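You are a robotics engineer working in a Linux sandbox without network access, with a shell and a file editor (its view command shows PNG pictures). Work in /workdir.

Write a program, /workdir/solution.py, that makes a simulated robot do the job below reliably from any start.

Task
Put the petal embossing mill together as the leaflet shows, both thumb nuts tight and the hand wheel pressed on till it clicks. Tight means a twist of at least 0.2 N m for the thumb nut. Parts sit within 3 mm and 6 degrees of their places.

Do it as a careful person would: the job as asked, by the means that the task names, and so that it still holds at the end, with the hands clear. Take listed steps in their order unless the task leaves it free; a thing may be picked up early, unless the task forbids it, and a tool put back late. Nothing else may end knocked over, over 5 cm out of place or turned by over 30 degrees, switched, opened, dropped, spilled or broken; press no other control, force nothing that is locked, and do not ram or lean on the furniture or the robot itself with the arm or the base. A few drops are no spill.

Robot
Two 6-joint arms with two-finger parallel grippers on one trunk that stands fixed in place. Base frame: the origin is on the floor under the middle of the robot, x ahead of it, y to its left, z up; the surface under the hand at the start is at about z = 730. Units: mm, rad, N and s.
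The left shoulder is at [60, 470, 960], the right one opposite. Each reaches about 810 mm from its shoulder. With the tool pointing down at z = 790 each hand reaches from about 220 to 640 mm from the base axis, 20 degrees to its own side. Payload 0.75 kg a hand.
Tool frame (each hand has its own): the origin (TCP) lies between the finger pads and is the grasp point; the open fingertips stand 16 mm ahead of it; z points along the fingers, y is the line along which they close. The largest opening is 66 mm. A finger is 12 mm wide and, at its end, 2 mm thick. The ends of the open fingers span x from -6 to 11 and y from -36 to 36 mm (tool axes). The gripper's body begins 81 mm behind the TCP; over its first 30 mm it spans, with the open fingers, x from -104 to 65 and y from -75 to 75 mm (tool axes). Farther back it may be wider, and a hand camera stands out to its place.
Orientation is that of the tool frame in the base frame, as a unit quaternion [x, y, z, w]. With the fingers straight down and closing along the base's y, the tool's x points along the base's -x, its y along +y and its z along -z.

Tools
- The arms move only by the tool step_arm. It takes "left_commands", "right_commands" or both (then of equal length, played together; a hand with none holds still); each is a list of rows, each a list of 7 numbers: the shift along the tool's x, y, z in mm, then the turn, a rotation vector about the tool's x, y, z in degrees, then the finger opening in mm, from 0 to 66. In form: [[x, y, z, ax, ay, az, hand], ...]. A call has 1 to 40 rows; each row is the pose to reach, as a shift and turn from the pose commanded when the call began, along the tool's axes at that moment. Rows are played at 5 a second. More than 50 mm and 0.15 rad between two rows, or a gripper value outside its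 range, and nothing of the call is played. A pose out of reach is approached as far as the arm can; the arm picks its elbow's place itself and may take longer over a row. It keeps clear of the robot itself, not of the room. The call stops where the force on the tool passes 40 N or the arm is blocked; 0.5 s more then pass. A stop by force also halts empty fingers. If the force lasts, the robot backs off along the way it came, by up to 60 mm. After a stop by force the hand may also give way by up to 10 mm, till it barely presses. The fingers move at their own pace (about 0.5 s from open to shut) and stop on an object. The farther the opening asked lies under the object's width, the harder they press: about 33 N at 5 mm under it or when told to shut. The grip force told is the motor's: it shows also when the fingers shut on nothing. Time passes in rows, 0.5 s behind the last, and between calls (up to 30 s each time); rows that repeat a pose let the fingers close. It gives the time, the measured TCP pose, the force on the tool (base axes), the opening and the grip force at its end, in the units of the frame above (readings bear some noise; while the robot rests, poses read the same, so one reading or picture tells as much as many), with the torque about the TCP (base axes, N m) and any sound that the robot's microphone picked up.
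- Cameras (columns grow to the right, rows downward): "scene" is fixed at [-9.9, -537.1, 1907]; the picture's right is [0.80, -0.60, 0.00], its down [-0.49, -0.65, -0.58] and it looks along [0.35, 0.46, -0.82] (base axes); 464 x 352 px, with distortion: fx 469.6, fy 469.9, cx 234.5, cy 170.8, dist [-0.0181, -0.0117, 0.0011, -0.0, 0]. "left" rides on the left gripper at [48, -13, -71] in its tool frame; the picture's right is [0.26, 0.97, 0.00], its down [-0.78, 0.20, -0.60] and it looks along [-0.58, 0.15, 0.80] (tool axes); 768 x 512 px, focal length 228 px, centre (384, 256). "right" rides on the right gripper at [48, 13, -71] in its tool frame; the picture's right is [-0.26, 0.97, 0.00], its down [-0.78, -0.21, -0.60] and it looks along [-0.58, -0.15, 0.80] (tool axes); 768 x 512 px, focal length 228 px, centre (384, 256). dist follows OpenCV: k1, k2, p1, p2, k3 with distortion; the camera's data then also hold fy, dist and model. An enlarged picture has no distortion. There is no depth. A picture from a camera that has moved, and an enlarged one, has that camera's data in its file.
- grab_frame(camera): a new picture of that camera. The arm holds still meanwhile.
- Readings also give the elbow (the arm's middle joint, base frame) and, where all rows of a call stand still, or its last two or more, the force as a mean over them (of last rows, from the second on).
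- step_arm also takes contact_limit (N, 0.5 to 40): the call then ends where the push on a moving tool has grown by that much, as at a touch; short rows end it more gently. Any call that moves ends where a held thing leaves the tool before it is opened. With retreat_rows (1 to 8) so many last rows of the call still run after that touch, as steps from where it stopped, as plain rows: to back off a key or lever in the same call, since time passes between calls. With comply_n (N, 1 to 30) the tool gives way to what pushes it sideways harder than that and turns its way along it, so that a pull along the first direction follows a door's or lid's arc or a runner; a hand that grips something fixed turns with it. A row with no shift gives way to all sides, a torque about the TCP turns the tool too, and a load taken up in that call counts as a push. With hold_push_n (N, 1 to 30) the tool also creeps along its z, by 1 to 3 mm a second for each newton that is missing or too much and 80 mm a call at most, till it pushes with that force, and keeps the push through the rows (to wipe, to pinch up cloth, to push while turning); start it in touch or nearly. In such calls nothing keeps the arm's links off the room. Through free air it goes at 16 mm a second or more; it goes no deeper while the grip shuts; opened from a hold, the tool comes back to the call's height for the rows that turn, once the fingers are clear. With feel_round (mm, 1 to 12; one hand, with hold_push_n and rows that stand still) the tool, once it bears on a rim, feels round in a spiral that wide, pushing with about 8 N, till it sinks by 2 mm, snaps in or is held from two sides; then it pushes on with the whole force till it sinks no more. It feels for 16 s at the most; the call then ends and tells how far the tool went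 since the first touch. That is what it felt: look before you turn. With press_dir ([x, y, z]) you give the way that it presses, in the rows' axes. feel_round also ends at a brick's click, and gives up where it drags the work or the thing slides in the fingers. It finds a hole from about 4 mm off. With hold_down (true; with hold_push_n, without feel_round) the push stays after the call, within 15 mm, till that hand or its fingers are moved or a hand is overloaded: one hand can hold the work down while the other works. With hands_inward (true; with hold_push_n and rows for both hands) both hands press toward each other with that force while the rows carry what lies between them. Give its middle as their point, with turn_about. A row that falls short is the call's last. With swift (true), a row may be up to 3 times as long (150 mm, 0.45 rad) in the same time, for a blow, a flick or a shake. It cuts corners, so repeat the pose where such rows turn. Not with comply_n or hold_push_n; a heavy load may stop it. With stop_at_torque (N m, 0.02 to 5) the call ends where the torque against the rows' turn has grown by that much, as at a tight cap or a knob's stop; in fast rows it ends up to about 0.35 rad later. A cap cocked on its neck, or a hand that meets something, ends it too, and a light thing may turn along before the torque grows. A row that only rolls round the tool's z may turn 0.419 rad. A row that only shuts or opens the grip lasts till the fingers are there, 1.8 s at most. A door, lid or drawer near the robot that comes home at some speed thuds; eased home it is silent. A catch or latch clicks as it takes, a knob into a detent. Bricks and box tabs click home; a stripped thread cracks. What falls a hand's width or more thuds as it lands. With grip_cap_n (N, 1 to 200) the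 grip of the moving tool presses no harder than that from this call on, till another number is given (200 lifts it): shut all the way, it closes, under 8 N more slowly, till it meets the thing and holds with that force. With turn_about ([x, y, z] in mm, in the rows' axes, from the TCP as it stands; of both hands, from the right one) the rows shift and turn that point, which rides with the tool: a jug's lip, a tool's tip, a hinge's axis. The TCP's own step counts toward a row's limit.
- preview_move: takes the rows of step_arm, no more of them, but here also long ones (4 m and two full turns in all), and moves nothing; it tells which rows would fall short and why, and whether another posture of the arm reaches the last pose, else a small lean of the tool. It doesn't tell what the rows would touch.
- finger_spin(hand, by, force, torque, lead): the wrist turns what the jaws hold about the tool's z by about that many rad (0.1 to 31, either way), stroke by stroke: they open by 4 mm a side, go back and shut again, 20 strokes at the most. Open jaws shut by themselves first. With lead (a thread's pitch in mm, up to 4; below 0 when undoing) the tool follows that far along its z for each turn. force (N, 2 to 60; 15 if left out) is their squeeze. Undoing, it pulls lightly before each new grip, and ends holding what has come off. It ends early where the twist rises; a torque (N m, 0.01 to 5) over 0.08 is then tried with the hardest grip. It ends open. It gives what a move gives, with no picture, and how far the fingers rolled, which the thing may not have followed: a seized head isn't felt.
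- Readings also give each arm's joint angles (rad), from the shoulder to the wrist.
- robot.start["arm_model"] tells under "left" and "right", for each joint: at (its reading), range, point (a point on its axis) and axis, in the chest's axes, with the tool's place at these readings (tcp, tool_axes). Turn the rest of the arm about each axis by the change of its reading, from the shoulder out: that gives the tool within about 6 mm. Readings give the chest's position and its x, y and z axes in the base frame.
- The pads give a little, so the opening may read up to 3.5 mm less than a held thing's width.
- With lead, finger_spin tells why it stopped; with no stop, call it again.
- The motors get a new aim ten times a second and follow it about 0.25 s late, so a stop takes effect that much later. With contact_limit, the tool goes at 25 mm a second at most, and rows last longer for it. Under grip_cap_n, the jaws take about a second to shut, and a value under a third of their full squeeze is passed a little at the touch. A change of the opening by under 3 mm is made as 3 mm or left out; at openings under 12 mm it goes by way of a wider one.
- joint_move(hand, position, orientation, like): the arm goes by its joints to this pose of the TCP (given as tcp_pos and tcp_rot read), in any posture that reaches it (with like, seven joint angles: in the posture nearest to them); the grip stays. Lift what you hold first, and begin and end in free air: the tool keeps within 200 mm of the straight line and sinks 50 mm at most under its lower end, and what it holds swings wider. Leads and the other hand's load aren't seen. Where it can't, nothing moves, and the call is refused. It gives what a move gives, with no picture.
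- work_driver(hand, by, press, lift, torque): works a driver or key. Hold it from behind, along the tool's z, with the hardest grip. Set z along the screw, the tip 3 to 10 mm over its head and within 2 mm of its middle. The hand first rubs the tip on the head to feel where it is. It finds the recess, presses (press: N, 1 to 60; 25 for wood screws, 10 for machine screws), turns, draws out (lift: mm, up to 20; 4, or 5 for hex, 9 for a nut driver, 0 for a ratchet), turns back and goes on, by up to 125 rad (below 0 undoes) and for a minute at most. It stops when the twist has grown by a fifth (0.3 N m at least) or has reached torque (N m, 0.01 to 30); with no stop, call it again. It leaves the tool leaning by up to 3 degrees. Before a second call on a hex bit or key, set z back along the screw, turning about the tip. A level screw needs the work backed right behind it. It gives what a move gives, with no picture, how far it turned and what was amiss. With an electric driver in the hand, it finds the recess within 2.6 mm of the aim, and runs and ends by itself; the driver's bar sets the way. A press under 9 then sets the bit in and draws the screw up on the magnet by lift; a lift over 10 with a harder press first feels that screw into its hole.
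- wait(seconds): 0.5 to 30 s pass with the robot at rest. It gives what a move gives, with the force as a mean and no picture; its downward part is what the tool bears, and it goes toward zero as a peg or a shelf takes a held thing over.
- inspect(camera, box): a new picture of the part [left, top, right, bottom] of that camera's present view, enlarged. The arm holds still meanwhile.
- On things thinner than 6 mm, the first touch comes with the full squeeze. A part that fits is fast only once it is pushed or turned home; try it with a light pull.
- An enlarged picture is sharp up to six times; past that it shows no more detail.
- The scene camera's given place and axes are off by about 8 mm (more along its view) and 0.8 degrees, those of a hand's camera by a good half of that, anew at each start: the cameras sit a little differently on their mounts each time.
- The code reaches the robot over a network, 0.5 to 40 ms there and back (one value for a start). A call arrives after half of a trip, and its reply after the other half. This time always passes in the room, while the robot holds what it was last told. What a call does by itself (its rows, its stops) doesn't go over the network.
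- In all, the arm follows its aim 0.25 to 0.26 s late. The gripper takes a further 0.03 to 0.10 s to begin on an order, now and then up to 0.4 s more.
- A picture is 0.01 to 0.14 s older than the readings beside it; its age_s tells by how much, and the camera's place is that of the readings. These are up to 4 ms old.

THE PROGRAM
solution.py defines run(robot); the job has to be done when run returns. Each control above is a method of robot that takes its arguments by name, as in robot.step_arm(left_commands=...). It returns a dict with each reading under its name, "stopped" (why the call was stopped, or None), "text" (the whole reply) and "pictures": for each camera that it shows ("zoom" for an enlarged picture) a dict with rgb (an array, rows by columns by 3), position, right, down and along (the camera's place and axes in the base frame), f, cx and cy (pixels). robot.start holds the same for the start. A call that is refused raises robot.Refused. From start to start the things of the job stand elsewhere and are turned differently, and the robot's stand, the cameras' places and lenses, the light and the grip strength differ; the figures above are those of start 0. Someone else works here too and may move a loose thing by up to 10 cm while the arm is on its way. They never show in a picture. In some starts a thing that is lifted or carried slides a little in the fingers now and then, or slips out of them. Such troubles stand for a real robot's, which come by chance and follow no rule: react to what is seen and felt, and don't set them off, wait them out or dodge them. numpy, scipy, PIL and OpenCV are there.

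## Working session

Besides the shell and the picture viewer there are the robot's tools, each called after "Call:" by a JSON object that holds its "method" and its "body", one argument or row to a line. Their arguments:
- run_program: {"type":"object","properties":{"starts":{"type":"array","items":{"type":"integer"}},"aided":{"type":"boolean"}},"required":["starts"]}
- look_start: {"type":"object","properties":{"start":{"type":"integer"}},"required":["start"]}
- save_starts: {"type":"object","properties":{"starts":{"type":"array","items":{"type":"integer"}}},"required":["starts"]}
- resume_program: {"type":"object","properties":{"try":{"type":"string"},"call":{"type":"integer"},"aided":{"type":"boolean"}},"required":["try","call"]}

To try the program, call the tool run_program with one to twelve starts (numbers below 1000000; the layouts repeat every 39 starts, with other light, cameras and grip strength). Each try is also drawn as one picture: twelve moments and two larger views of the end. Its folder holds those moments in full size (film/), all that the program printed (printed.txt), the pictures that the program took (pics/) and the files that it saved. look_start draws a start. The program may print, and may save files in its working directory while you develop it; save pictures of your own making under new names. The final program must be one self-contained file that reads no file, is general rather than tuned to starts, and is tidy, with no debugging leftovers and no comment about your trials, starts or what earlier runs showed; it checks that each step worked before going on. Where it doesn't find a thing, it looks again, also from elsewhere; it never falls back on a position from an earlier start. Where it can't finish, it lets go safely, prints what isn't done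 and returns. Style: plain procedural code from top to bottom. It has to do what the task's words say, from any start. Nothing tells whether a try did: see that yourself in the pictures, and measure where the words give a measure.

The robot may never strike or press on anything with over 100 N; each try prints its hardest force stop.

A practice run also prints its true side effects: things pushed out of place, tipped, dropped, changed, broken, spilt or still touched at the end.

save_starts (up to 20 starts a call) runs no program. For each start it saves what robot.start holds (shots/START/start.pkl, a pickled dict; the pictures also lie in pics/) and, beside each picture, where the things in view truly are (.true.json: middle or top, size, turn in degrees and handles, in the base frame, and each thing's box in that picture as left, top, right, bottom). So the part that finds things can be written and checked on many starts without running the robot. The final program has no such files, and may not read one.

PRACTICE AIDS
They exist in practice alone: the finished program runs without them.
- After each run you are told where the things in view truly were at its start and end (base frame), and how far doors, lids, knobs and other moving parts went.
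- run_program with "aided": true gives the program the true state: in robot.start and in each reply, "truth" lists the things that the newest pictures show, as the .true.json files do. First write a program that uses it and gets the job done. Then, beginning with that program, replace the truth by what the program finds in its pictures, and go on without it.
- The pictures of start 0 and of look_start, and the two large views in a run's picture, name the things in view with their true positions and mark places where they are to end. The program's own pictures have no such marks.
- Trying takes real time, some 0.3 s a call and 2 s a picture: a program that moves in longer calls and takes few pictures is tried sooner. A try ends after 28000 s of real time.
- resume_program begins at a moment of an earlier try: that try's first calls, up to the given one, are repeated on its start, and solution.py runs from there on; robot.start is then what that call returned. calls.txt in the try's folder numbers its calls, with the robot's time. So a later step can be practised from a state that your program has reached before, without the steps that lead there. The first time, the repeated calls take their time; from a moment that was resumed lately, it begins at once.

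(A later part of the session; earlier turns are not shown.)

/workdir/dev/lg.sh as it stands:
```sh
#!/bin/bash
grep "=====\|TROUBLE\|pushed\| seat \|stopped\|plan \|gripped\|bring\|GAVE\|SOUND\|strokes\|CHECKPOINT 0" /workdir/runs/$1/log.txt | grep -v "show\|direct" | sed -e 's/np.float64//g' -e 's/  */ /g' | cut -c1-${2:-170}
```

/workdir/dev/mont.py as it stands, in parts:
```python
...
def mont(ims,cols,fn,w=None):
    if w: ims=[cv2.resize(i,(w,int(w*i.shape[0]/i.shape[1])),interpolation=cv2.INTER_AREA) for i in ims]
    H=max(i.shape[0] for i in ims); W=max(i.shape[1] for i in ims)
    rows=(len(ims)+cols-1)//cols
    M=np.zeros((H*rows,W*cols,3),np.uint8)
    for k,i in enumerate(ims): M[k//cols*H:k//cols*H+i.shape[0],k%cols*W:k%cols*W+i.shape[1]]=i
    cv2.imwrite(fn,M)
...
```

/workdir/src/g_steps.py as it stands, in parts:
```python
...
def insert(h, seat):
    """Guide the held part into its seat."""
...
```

View /tmp/m.jpg

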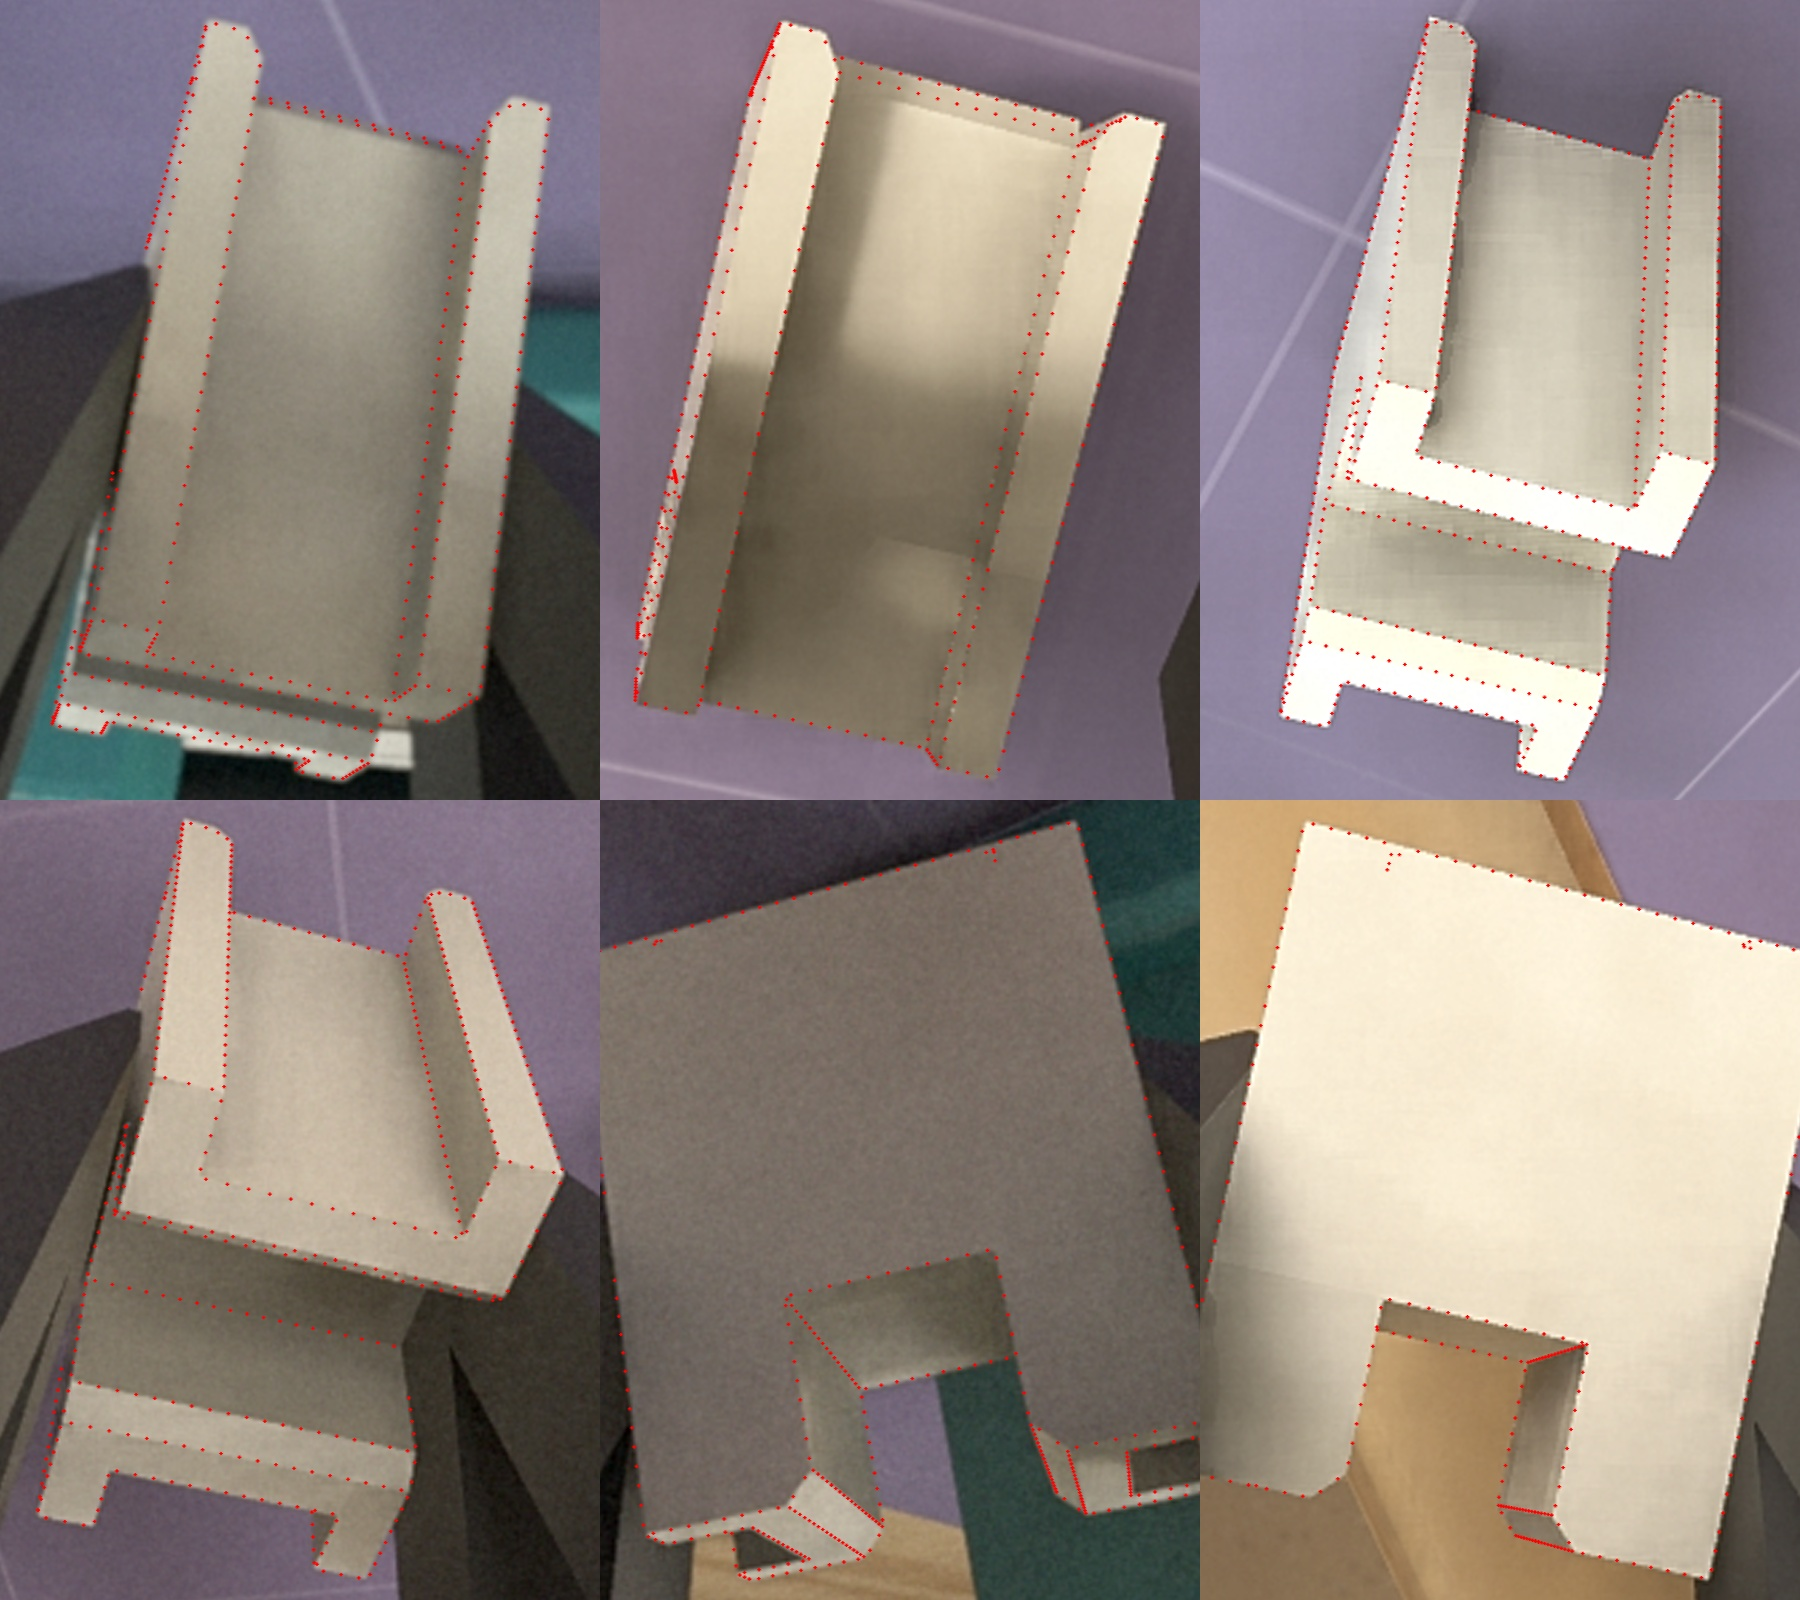

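```bash
cd /workdir && awk '/===== 2/,0' runs/026_start1/log.txt | sed -e 's/np.float64//g' -e 's/  */ /g' | grep -v "show\|frame seen\|settle" | cut -c1-170 | sed -n '1,5p;16,75p'
```

```text
[ 168.6 309] ===== 2 bearing block
[ 168.6 309] direct bearing block None seat [1.06 1.89]
[ 168.6 310] pick plan left 8.83 width 33.00 tool z [-0.57 -0.42 -0.71] x [ 0.56 0.43 -0.71] q [ 0.79 0.93 1.34 0.92 1.19 -2.16]
[ 178.0 322] seen again [ 0.22 -0.23 -0.06] [-0.25 -0.26 0.4 ]
[ 179.9 325] seen again [-0.35 -0.32 -0.42] [-0.29 -0.03 0.29]
[ 199.2 360] arrive [-0.92 -1.46 -0.77] [-0.48 0.02 -0.15]
[ 200.0 361] advance [-0. -0. -4.67] miss [-0.15 -0.74 -1.34] [-0.54 -0.04 -0.15] force [-9. 14.2 5.4]
[ 200.8 363] advance [-0. -0. -4.67] miss [-0.18 0.09 -1.19] [-0.56 -0.04 -0.05] force [-8.6 13.9 7. ]
[ 201.5 365] advance [-0. -0. -4.67] miss [-0.61 0.59 -3.94] [-0.36 0.17 -0.12] force [-10.3 15.4 10.3]
[ 204.8 370] direct bearing block ('left', (2.1577650620557423)) seat [1.06 1.89]
[ 204.8 370] pick plan left 2.16 width 19.10 tool z [ 0.39 0.01 -0.92] x [ 0.92 -0. 0.39] q [ 0.88 0.46 2.13 -0.75 0.43 -1.52]
[ 211.0 379] seen again [ 0.29 -0.68 1.37] [-0.34 0.05 0.02]
[ 212.9 382] seen again [ 0.07 -0.07 -0.13] [ 0.02 0.06 -0. ]
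[ 214.7 384] arrive [0.38 0.07 0.55] [-0.07 -0.1 0.15]
[ 215.4 385] advance [ 2.3 0.01 -5.54] miss [-0.5 0.82 0.5 ] [-0.01 -0.17 0.21] force [-6.9 7.4 6.3]
[ 216.2 386] advance [ 2.3 0.01 -5.54] miss [-0.06 0.15 0.51] [-0.1 -0.15 0.38] force [-7.9 6.4 6.9]
[ 217.3 388] gripped 17.50 of 19.10 33.20
[ 219.1 393] grip 0.71 [0.82 0.12 0.51] [-0.15 -0.41 0.04] opening 17.50
[ 219.1 393] bring 1.78 tool z [ 0.92 0.01 -0.39] x [-0.39 -0. -0.92] q [ 1.02 0.94 1.27 -1.47 0.91 2.09]
[ 227.1 411] frame left 0.81 [-0.68 0.53 -0.38] [0.14 0.13 0.04] 1.67
[ 227.1 411] grip 0.75 [-0.09 0.04 0.02] [-0.19 -0.93 0.13] opening 17.50
[ 229.0 414] arrive [ 0.47 0.8 -0.9 ] [ 0.03 0.26 -0.02]
[ 229.0 417] frame left 0.82 [-0.3 0.13 -0.03] [ 0.05 -0.05 0.01] 0.38
[ 229.0 417] grip 0.75 [ 0.04 -0.02 0.01] [-0.02 0.29 0.04] opening 17.50
[ 230.9 420] arrive [-0.83 0.25 -1.21] [ 0.04 0.28 -0.06]
[ 232.5 424] arrive [0.52 0.13 0.06] [-0.42 0.05 0.36]
[ 233.3 426] advance [ 0. 0. -2.5] miss [0.66 1.14 0.38] [-0.36 -0.01 0.36] force [-11. 14.7 3.4]
[ 234.0 427] advance [ 0. 0. -2.5] miss [ 0.2 1.94 -1.45] [-0.02 0.17 0.39] force [-5.6 6.6 4. ]
[ 234.8 429] advance [ 0. 0. -5.67] miss [-1.65 0.87 -4.73] [0.08 0.44 0.32] force [-4.5 5.5 6.3]
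[ 234.8 432] frame left 0.86 [ 0.03 0.11 -0.03] [ 0.05 -0.31 -0.01] 0.87
[ 234.8 433] grip 0.76 [-0.1 0.03 0.1 ] [ 0.04 -0.32 0.1 ] opening 17.50
[ 234.8 433] pushed bearing block of 53 left [ -1.67 0.84 -47.15] [0.02 0.7 0.39]
[ 236.5 439] frame left 0.83 [-0.44 -0.12 0.01] [ 0.02 -0.08 -0.02] 0.61
[ 236.5 439] grip 0.77 [ 0.01 -0. 0.01] [ 0.01 0.09 -0.1 ] opening 17.50
[ 238.5 443] arrive [0.44 0.11 0.31] [-0.1 0.19 0.09]
[ 239.3 444] advance [ 0. 0. -2.5] miss [0.38 1.11 0.79] [-0.03 0.09 0.35] force [-9.2 14.2 3.6]
[ 240.0 446] advance [ 0. 0. -2.5] miss [ 0.24 1.77 -1.47] [0.18 0.24 0.42] force [-5.5 7.9 4.7]
[ 240.8 448] advance [ 0. 0. -5.67] miss [-1.91 0.58 -5.11] [0.37 0.52 0.32] force [-3.9 5.5 4.8]
[ 240.8 451] frame left 0.86 [ 0.18 0.13 -0.18] [ 0.04 -0.27 -0.01] 0.74
[ 240.8 451] grip 0.77 [-0.03 0. -0.03] [ 0.01 -0.19 0.14] opening 17.50
[ 240.8 451] pushed bearing block of 53 left [ -1.52 0.75 -47.66] [0.26 0.68 0.39]
[ 242.5 457] frame left 0.83 [-0.14 -0.09 0.04] [ 0.01 -0.07 -0. ] 0.14
[ 242.5 457] grip 0.76 [ 0. -0.01 -0.05] [-0.08 -0.02 -0.01] opening 17.50
[ 244.6 460] arrive [-0.33 0.15 -0.52] [0.08 0.17 0.1 ]
[ 245.3 461] advance [ 0. 0. -2.5] miss [-0.42 0.99 -1.16] [-0.04 0.07 0.15] force [-7.3 10.9 4.1]
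[ 246.1 462] advance [ 0. 0. -2.5] miss [-0.51 1.42 -2.46] [0.17 0.12 0.24] force [-4.6 4.7 3.4]
[ 246.8 464] advance [ 0. 0. -5.67] miss [-1.2 1.68 -7.32] [0.4 0.47 0.25] force [-2.4 3. 5.8]
[ 246.8 466] frame left 0.85 [-0.11 0.03 -0.06] [ 0.02 -0.2 -0.03] 0.45
[ 246.8 466] grip 0.78 [0.05 0.03 0.04] [0.1 0.14 0.03] opening 17.50
[ 246.8 466] pushed bearing block of 53 left [ -1.32 1.74 -49.73] [0.43 0.3 0.34]
[ 249.6 471] TROUBLE the bearing block does not go in
[ 250.6 473] bring 1.78 tool z [ 0.91 0.01 -0.41] x [-0.41 -0.01 -0.91] q [ 1.02 0.94 1.28 -1.45 0.9 2.08]
[ 251.8 477] frame left 0.81 [-0.25 -0.06 0.06] [0.03 0.13 0.02] 0.13
[ 251.8 477] grip 0.76 [ 0.07 -0.03 -0.09] [-0.08 0.18 -0.04] opening 17.50
[ 253.9 480] arrive [ 0.14 -0.74 1.27] [-0.3 0.1 -0.09]
[ 253.9 483] frame left 0.82 [ 0.13 0.18 -0.37] [ 0.04 -0.09 -0. ] 0.64
[ 253.9 484] grip 0.73 [ 0.07 -0.09 0.03] [0.5 0.19 0.14] opening 17.50
[ 256.1 487] arrive [-0.04 0.33 -0.87] [0.05 0. 0.01]
[ 256.8 489] advance [ 0. 0. -2.5] miss [-0.12 1.12 -2.01] [0.19 0.14 0.05] force [-6.8 9.1 3.6]
[ 257.6 490] advance [ 0. 0. -2.5] miss [-0.2 1.49 -3.07] [0.27 0.24 0.15] force [-4.5 5.8 3.8]
[ 257.6 493] frame left 0.86 [ 0.12 -0.2 0.15] [ 0. -0.16 -0.01] 0.37
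[ 257.6 493] grip 0.78 [-0.09 0.03 0.02] [-0.22 -0.37 0.04] opening 17.50
[ 257.6 493] pushed bearing block of 53 left [ -0.22 1.22 -50.65] [ 0.11 0.57 -0.04]
[ 259.2 500] frame left 0.82 [-0.13 -0.05 0.17] [-0.01 -0.04 -0.04] 0.18
[ 259.2 500] grip 0.76 [-0.06 0.04 -0.02] [-0.16 0.02 -0.06] opening 17.50
```

```bash
cd /workdir && grep -il "dither\|wiggle\|feel_round\|comply" -r src dev *.md *.txt old 2>/dev/null; ls; ls dev; for f in src/z_exp{4,5,6,7,8,9}.py; do echo $f; grep -m3 "def \|#" $f; done; cat runs/026_start1/calls.txt | sed -n '425,432p' | cut -c1-200
```

```text
src/z_exp4.py
dev/explore2.py
__pycache__
build.sh
dev
pics
runs
shots
solution.py
src
start0
ba0.py
cp.py
dims.py
ed.py
explore1.py
explore2.py
explore3.py
fit.py
kin.py
lg.sh
mont.py
off.py
resume.txt
t_block.py
t_block2.py
t_feed.py
t_nut.py
t_nut2.py
t_stiff.py
t_str.py
t_wheel.py
src/z_exp4.py
def raw(h, aims, tag):
def run(robot):
src/z_exp5.py
def rec(h, r, tag):
def raw(h, aims, tag):
def jm(h, aim, tag):
src/z_exp6.py
def rec(h, r, tag):
def raw(h, aims, tag):
def jm(h, aim, tag):
src/z_exp7.py
def truth(name):
def nut_seen(h, thing, seat, text=''):
def run(robot):
src/z_exp8.py
def truth(h):
def brief():
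def run(robot):
src/z_exp9.py
def truth(h):
def brief():
def run(robot):
```

```bash
cd /workdir && for r in 026_start9 026_start12; do echo; echo $r;  awk '/===== 9/,0' runs/$r/log.txt | sed -e 's/np.float64//g' -e 's/  */ /g' | grep -v "show\|settle\|arrive" | cut -c1-160 | head -48; done
```

```text
026_start9
[1138.1 2325] ===== 9 hand wheel
[1138.1 2325] direct hand wheel ('right', (0.41669484001940155)) seat [ inf 0.17]
[1138.1 2325] pick plan right 0.42 width 54.40 tool z [-0.06 0.28 -0.96] x [-0.03 -0.96 -0.28] q [ 0.2 0.61 1.66 0.45 0.89 -1.59]
[1141.8 2331] seen again [ 7.69 -5.61 -2.31] [0.95 0.12 0.79]
[1143.5 2334] seen again [ 0.28 0.46 -1.15] [-0.13 0.19 -0.01]
[1145.9 2336] advance [-0.42 1.76 -5.72] miss [0.54 0.35 0.61] [-0.04 -0.17 -0.32] force [ 2.7 -0.6 4. ]
[1146.7 2337] advance [-0.42 1.76 -5.72] miss [0.63 0.19 1.01] [-0.02 -0.28 -0.3 ] force [ 1.2 -1.2 5.5]
[1148.3 2340] gripped 54.10 of 54.40 32.80
[1150.0 2344] grip 0.84 [0.14 0.03 0.17] [-0.05 -0.2 -0.18] opening 54.10
[1150.0 2344] bring 0.17 tool z [ 0.24 0.26 -0.93] x [ 0.07 -0.97 -0.25] q [ 0.76 0.67 1.47 0.1 0.62 -0.87]
[1153.3 2351] frame right 0.84 [-0.02 1.68 -0.35] [ 0.31 0.22 -0.16] 3.20
[1153.3 2351] frame seen True
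[1153.3 2351] grip 0.88 [ 0.08 -0. -0.11] [-0. -0.13 -0. ] opening 54.10
[1159.6 2365] frame seen False
[1159.6 2365] grip 0.84 [-0.01 0.02 0.04] [-0. 0.01 -0.01] opening 54.10
[1161.7 2368] TROUBLE the frame is not to be seen
[1162.7 2369] bring 0.17 tool z [ 0.24 0.26 -0.94] x [ 0.06 -0.97 -0.25] q [ 0.76 0.67 1.46 0.1 0.62 -0.86]
[1163.9 2373] frame right 0.85 [0.52 1.1 0.41] [ 0.34 0.22 -0.12] 1.87
[1163.9 2373] frame seen True
[1163.9 2373] grip 0.89 [-0.02 -0.04 -0.04] [0.01 0.02 0.03] opening 54.10
[1165.8 2380] frame seen False
[1165.8 2380] grip 0.87 [-0. 0.02 0.06] [0. 0. 0.02] opening 54.10
[1168.0 2383] TROUBLE the frame is not to be seen
[1169.0 2385] bring 0.17 tool z [ 0.24 0.26 -0.94] x [ 0.06 -0.97 -0.25] q [ 0.76 0.68 1.46 0.1 0.62 -0.86]
[1170.2 2389] frame right 0.83 [-0.16 -0.09 0.01] [ 0.29 0.19 -0.03] 0.69
[1170.2 2389] frame seen True
[1170.2 2389] grip 0.89 [ 0.02 -0.02 -0.05] [ 0. -0.05 0.01] opening 54.10
[1172.1 2395] frame seen False
[1172.1 2395] grip 0.85 [-0.01 0.03 0.04] [-0.02 0.03 -0.07] opening 54.10
[1174.3 2399] TROUBLE the frame is not to be seen
[1175.3 2401] bring 0.17 tool z [ 0.24 0.26 -0.94] x [ 0.06 -0.97 -0.25] q [ 0.76 0.68 1.46 0.1 0.62 -0.86]
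[1176.5 2405] frame right 0.85 [0.11 0.37 0.11] [ 0.25 0.17 -0.04] 0.60
[1176.5 2405] frame seen True
[1176.5 2405] grip 0.89 [ 0.05 -0.02 -0.1 ] [ 0.02 -0.1 0.06] opening 54.10
[1178.5 2411] frame seen False
[1178.5 2411] grip 0.87 [-0.04 0.02 0.08] [-0.02 0.08 -0.07] opening 54.10
[1180.6 2414] TROUBLE the frame is not to be seen
[1180.6 2414] GAVE UP the frame is not to be seen

026_start12
[ 992.9 1980] ===== 9 hand wheel
[ 992.9 1981] direct hand wheel ('right', (0.45922413401851836)) seat [ inf 0.15]
[ 992.9 1981] pick plan right 0.46 width 54.40 tool z [-0.32 0.29 -0.9 ] x [-0.08 -0.96 -0.28] q [ 0.3 0.71 1.5 0.43 1.19 -1.56]
[1003.5 1995] seen again [ 0.79 -0.85 -2.3 ] [-0.06 0.16 0.41]
[1005.3 1999] seen again [-0.01 0.07 -0.1 ] [-0.01 -0.17 -0. ]
[1007.7 2002] advance [-1.9 1.71 -5.43] miss [ 0.53 -0.08 0.17] [ 0.26 -0.27 0.09] force [3.2 1. 3.7]
[1008.4 2003] advance [-1.9 1.71 -5.43] miss [-0.06 0.22 0.92] [ 0.27 -0.29 0.03] force [ 3.2 -0.1 4.1]
[1009.5 2005] gripped 53.90 of 54.40 33.00
[1011.2 2009] grip 0.77 [-0.4 0.04 0.26] [ 0.02 -0.12 0.06] opening 53.90
[1011.2 2009] bring 0.15 tool z [ 0.24 0.26 -0.94] x [ 0.08 -0.97 -0.25] q [ 0.91 0.71 1.4 -0.03 0.68 -0.79]
[1014.4 2017] frame right 0.86 [ 0.44 -0.26 0.44] [ 0.16 -0.14 0.27] 0.64
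[1014.4 2017] frame seen True
[1014.4 2017] grip 0.87 [ 0.06 0.05 -0.01] [ 0.01 -0.06 0.03] opening 53.90
[1017.8 2025] frame right 0.84 [-0.51 -0.37 -1.32] [-0.17 -0.03 0.12] 4.21
[1017.8 2026] frame seen True
[1017.8 2026] grip 0.83 [-0. -0.01 0.01] [-0.01 0.03 -0.04] opening 53.90
[1025.0 2038] advance [-0.03 2.5 0. ] miss [0.32 0.13 0.84] [ 0.17 -0.19 -0.02] force [ -9.1 -12.6 2.7]
[1025.8 2040] advance [-0.03 2.5 0. ] miss [0.21 1.42 0.68] [ 0.28 -0.24 0.04] force [ -8. -14.4 3.5]
[1026.5 2041] advance [-0.08 6. 0. ] miss [-1.75 5.72 -0.1 ] [ 0.77 -0.28 0.07] force [-13.5 -21.8 6.4]
[1026.5 2043] frame right 0.89 [0.51 0.22 0.74] [ 0.03 -0.06 0.04] 1.92
[1026.5 2043] frame seen True
[1026.5 2043] grip 0.81 [ 0. 0.01 -0.02] [ 0.01 -0.2 0.03] opening 53.90
[1026.5 2043] pushed hand wheel of 20 left [-1.16 15.19 0.85] [ 0.63 -0.26 0.04]
[1027.9 2048] frame right 0.86 [ 0.09 -0.14 0.5 ] [ 0.06 -0.09 0.01] 0.51
[1027.9 2048] frame seen True
[1027.9 2048] grip 0.84 [ 0.01 0.01 -0.04] [-0.02 -0.2 -0.08] opening 53.90
[1032.1 2054] advance [-0.03 2.5 0. ] miss [0.41 0.28 0.72] [ 0.02 -0.14 0.22] force [ -8.5 -12.4 2.1]
[1032.8 2056] advance [-0.03 2.5 0. ] miss [-0.44 -0.12 -0.21] [ 0.04 -0.04 0.07] force [ -9.1 -12.5 1.4]
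[1033.5 2058] advance [-0.08 6. 0. ] miss [-0.75 5.19 -0.15] [ 0.76 -0.29 0.11] force [-13.8 -22.2 5.8]
[1033.5 2060] frame right 0.87 [0.3 0.06 0.54] [ 0.06 -0.07 0.05] 0.95
[1033.5 2060] frame seen True
[1033.5 2060] grip 0.80 [ 0.01 -0.01 -0.03] [0.01 0.02 0.04] opening 53.90
[1033.5 2060] pushed hand wheel of 20 left [-0.57 14.34 -0.15] [ 0.77 -0.28 0.18]
[1035.1 2067] frame right 0.87 [ 0.07 -0.25 0.48] [ 0.08 -0.12 0.03] 0.49
[1035.1 2067] frame seen True
[1035.1 2067] grip 0.83 [ 0.03 0.03 -0.06] [-0. -0.16 -0. ] opening 53.90
[1042.4 2080] advance [-0.03 2.5 0. ] miss [-0.36 0.15 0.63] [ 0.17 0.01 -0.2 ] force [ -9.2 -11.4 1.5]
[1043.1 2082] advance [-0.03 2.5 0. ] miss [-0.77 1.73 0.43] [ 0.3 -0.11 -0.16] force [ -9.9 -15.1 3.4]
[1043.8 2085] advance [-0.08 6. 0. ] miss [-1.55 7.1 1.28] [ 1.05 -0.37 -0.09] force [-14.9 -22.8 6.7]
[1043.8 2088] frame right 0.87 [0.35 0.07 0.56] [ 0.01 -0.13 -0.01] 1.13
[1043.8 2088] frame seen True
[1043.8 2088] grip 0.84 [ 0.21 -0.05 1.48] [ 0.1 -0.91 0.38] opening 53.80
[1043.8 2088] pushed hand wheel of 20 left [-1.82 16.27 2.89] [ 0.06 -0.4 0.05]
[1046.4 2093] TROUBLE the hand wheel does not go in
[1047.4 2095] bring 0.14 tool z [ 0.24 0.23 -0.94] x [ 0.08 -0.97 -0.22] q [ 0.92 0.72 1.37 -0.05 0.72 -0.78]
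[1048.6 2101] frame right 0.86 [0.01 0.03 0.28] [ 0.17 -0.07 0.05] 0.23
[1048.6 2101] frame seen True
[1048.6 2101] grip 0.87 [ 0.02 -0.01 -0.03] [ 0.01 -0.07 0.03] opening 53.80
```

```bash
cd /workdir; grep -i -n "dither\|wiggle\|feel_round\|comply" src/z_exp4.py dev/explore2.py | cut -c1-200; awk '/===== 9/,0' runs/026_start12/log.txt | grep "pushed\|show.*aim" | cut -c1-120 | head -40;  awk '/===== 9/,0' runs/026_start9/log.txt | grep "show" | head -12
```

```text
src/z_exp4.py:27:        raw(h, [c + (-1) ** i * a * F for i, a in enumerate(np.linspace(1.6, 0.5, 12)) for _ in range(2)] + [c], 'dither2')
src/z_exp4.py:30:        raw(h, [c + (-1) ** i * a * F for i, a in enumerate(np.linspace(1.9, 0.5, 20))] + [c], 'dither1')
dev/explore2.py:35:        r=step('left',rows); shot('left',f'dither_{ax}',r,B)
[1014.4  2017]   show 194 v176 aim
[1017.8  2026]   show 197 v178 aim
[1026.5  2043]   show 200 v180 aim
[1026.5  2043]  pushed hand wheel of 20 left [-1.16 15.19  0.85] [ 0.63 -0.26  0.04]
[1027.9  2048]   show 203 v182 aim
[1033.5  2060]   show 206 v184 aim
[1033.5  2060]  pushed hand wheel of 20 left [-0.57 14.34 -0.15] [ 0.77 -0.28  0.18]
[1035.1  2067]   show 209 v186 aim
[1043.8  2088]   show 212 v188 aim
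[1043.8  2088]  pushed hand wheel of 20 left [-1.82 16.27  2.89] [ 0.06 -0.4   0.05]
[1048.6  2101]   show 215 v190 aim
[1050.5  2107]   show 218 v192 aim
[1054.7  2119]   show 221 v194 aim
[1054.7  2119]  pushed hand wheel of 20 left [ 0.18 14.87  0.55] [ 1.24 -0.29 -0.15]
[1056.2  2125]   show 224 v196 aim
[1060.3  2136]   show 227 v198 aim
[1060.3  2136]  pushed hand wheel of 20 left [-0.19 14.3   0.24] [ 0.7  -0.33 -0.21]
[1061.7  2142]   show 230 v200 aim
[1065.9  2152]   show 233 v202 aim
[1065.9  2152]  pushed hand wheel of 20 left [-0.42 14.18  0.38] [ 0.55 -0.14 -0.14]
[1070.9  2164]   show 236 v204 aim
[1072.8  2169]   show 239 v206 aim
[1078.5  2181]   show 242 v208 aim
[1078.5  2181]  pushed hand wheel of 20 left [-0.26 14.82  0.86] [ 1.03 -0.45 -0.12]
[1080.0  2187]   show 245 v210 aim
[1085.7  2199]   show 248 v212 aim
[1085.7  2199]  pushed hand wheel of 20 left [-0.76 14.03  0.23] [ 0.66 -0.25 -0.22]
[1087.2  2205]   show 251 v214 aim
[1091.2  2215]   show 254 v216 aim
[1091.2  2215]  pushed hand wheel of 20 left [-0.06 14.67  0.6 ] [ 0.92 -0.34  0.22]
[1096.3  2226]   show 257 v218 aim
[1098.2  2231]   show 260 v220 aim
[1107.0  2246]   show 263 v222 aim
[1107.0  2246]  pushed hand wheel of 20 left [-0.67 14.39  0.41] [ 0.81 -0.35 -0.23]
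[1108.5  2251]   show 266 v224 aim
[1112.6  2259]   show 269 v226 aim
[1112.6  2259]  pushed hand wheel of 20 left [-0.15 14.09 -0.15] [ 0.93 -0.36 -0.32]
[1114.2  2265]   show 272 v228 aim
[1118.2  2273]   show 275 v230 aim
[1118.2  2273]  pushed hand wheel of 20 left [-1.08 14.47  0.06] [ 0.84 -0.26 -0.02]
[1141.8  2331]   show 213 v200 again 0.99 0.99
[1143.5  2334]   show 214 v201 again 0.95 0.95
[1150.0  2344]   show 215 v202 grip 0.84
[1153.3  2350]   show 216 v204 frame 0.84
[1153.3  2351]   show 217 v203 grip 0.88
[1153.3  2351]   show 218 v203 aim
[1159.6  2364]   show 219 v206 frame 0.84
[1159.6  2365]   show 220 v205 grip 0.84
[1163.9  2373]   show 221 v208 frame 0.85
[1163.9  2373]   show 222 v207 grip 0.89
[1163.9  2373]   show 223 v207 aim
[1165.8  2379]   show 224 v210 frame 0.84
```

```bash
cd /workdir && python - <<'E'
import sys; sys.path.insert(0,'dev')
from mont import *
ims=[cv2.imread(f'runs/026_start12/show_{n:03d}.jpg') for n in (197,206,205)]+[cv2.imread(f'runs/026_start9/show_{n:03d}.jpg') for n in (219,)]
mont(ims,2,'/tmp/m.jpg',768)
E
sed -n 1,41p src/z_exp4.py | cut -c1-190
```

```text
def raw(h, aims, tag):
    arm = W.arms[h]
    steps = inv(forward(h, arm.aim)) @ forward(h, np.array(aims))
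    rows = np.c_[steps[:, :3, 3], rotvec(steps) / DEG, np.full(len(steps), arm.fingers)]
    r = take_in(W.robot.step_arm(**{h + '_commands': rows.tolist()}))
    arm.aim = np.array(aims[-1])
    DATA.append(dict(tag=tag, aim=arm.aim, q=arm.q.copy(), qr=np.delete(r[h + '_joint angles'], 2), p=np.array(r[h + '_tcp_pos']), rot=np.array(r[h + '_tcp_rot']), f=arm.force, t=r['time_s']
    pickle.dump(dict(data=DATA), open('data.pkl', 'wb'))

DATA = []
def run(robot):
    begin(robot)
    h = 'left'
    arm = W.arms[h]
    rng = np.random.default_rng(0)
    q0 = joints_for(h, pose(pointing(0.0, 0.4), [480, 200, 960]))
    follow(h, np.linspace(arm.q, q0, 20), 40)
    mid = q0 + (lead(h, q0, np.ones(6)) + lead(h, q0, -np.ones(6))) / 2
    F = np.array([0.3, 0.8, 0.7, 0.35, 0.4, 0.3]) * DEG
    raw(h, list(np.linspace(arm.aim, mid - 2 * F, 6)[1:]), 'init')
    for k in list(range(-15, 17)) + list(range(15, -17, -1)):
        raw(h, [mid + k / 8 * F], 'ramp')
    for k in range(8):
        c = mid + rng.normal(0, 0.3 * DEG, 6)
        raw(h, [c + (-1) ** i * a * F for i, a in enumerate(np.linspace(1.6, 0.5, 12)) for _ in range(2)] + [c], 'dither2')
    for k in range(8):
        c = mid + rng.normal(0, 0.3 * DEG, 6)
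        raw(h, [c + (-1) ** i * a * F for i, a in enumerate(np.linspace(1.9, 0.5, 20))] + [c], 'dither1')
    for k in range(10):
        c = mid + rng.normal(0, 0.3 * DEG, 6)
        s = (-1) ** k
        raw(h, list(np.linspace(arm.aim, c - s * 1.7 * F, 4)[1:]) + [c - s * 1.7 * F] + list(np.linspace(c + s * 0.3 * F, c + s * F, 6)), 'slow')
    for k in range(3):
        r = take_in(robot.wait(seconds=3))
        DATA.append(dict(tag='wait', aim=arm.aim, q=arm.q.copy(), qr=np.delete(r[h + '_joint angles'], 2), p=np.array(r[h + '_tcp_pos']), rot=np.array(r[h + '_tcp_rot']), f=arm.force, t=r['t
    pickle.dump(dict(data=DATA, mid=mid, q0=q0, F=F), open('data.pkl', 'wb'))
```

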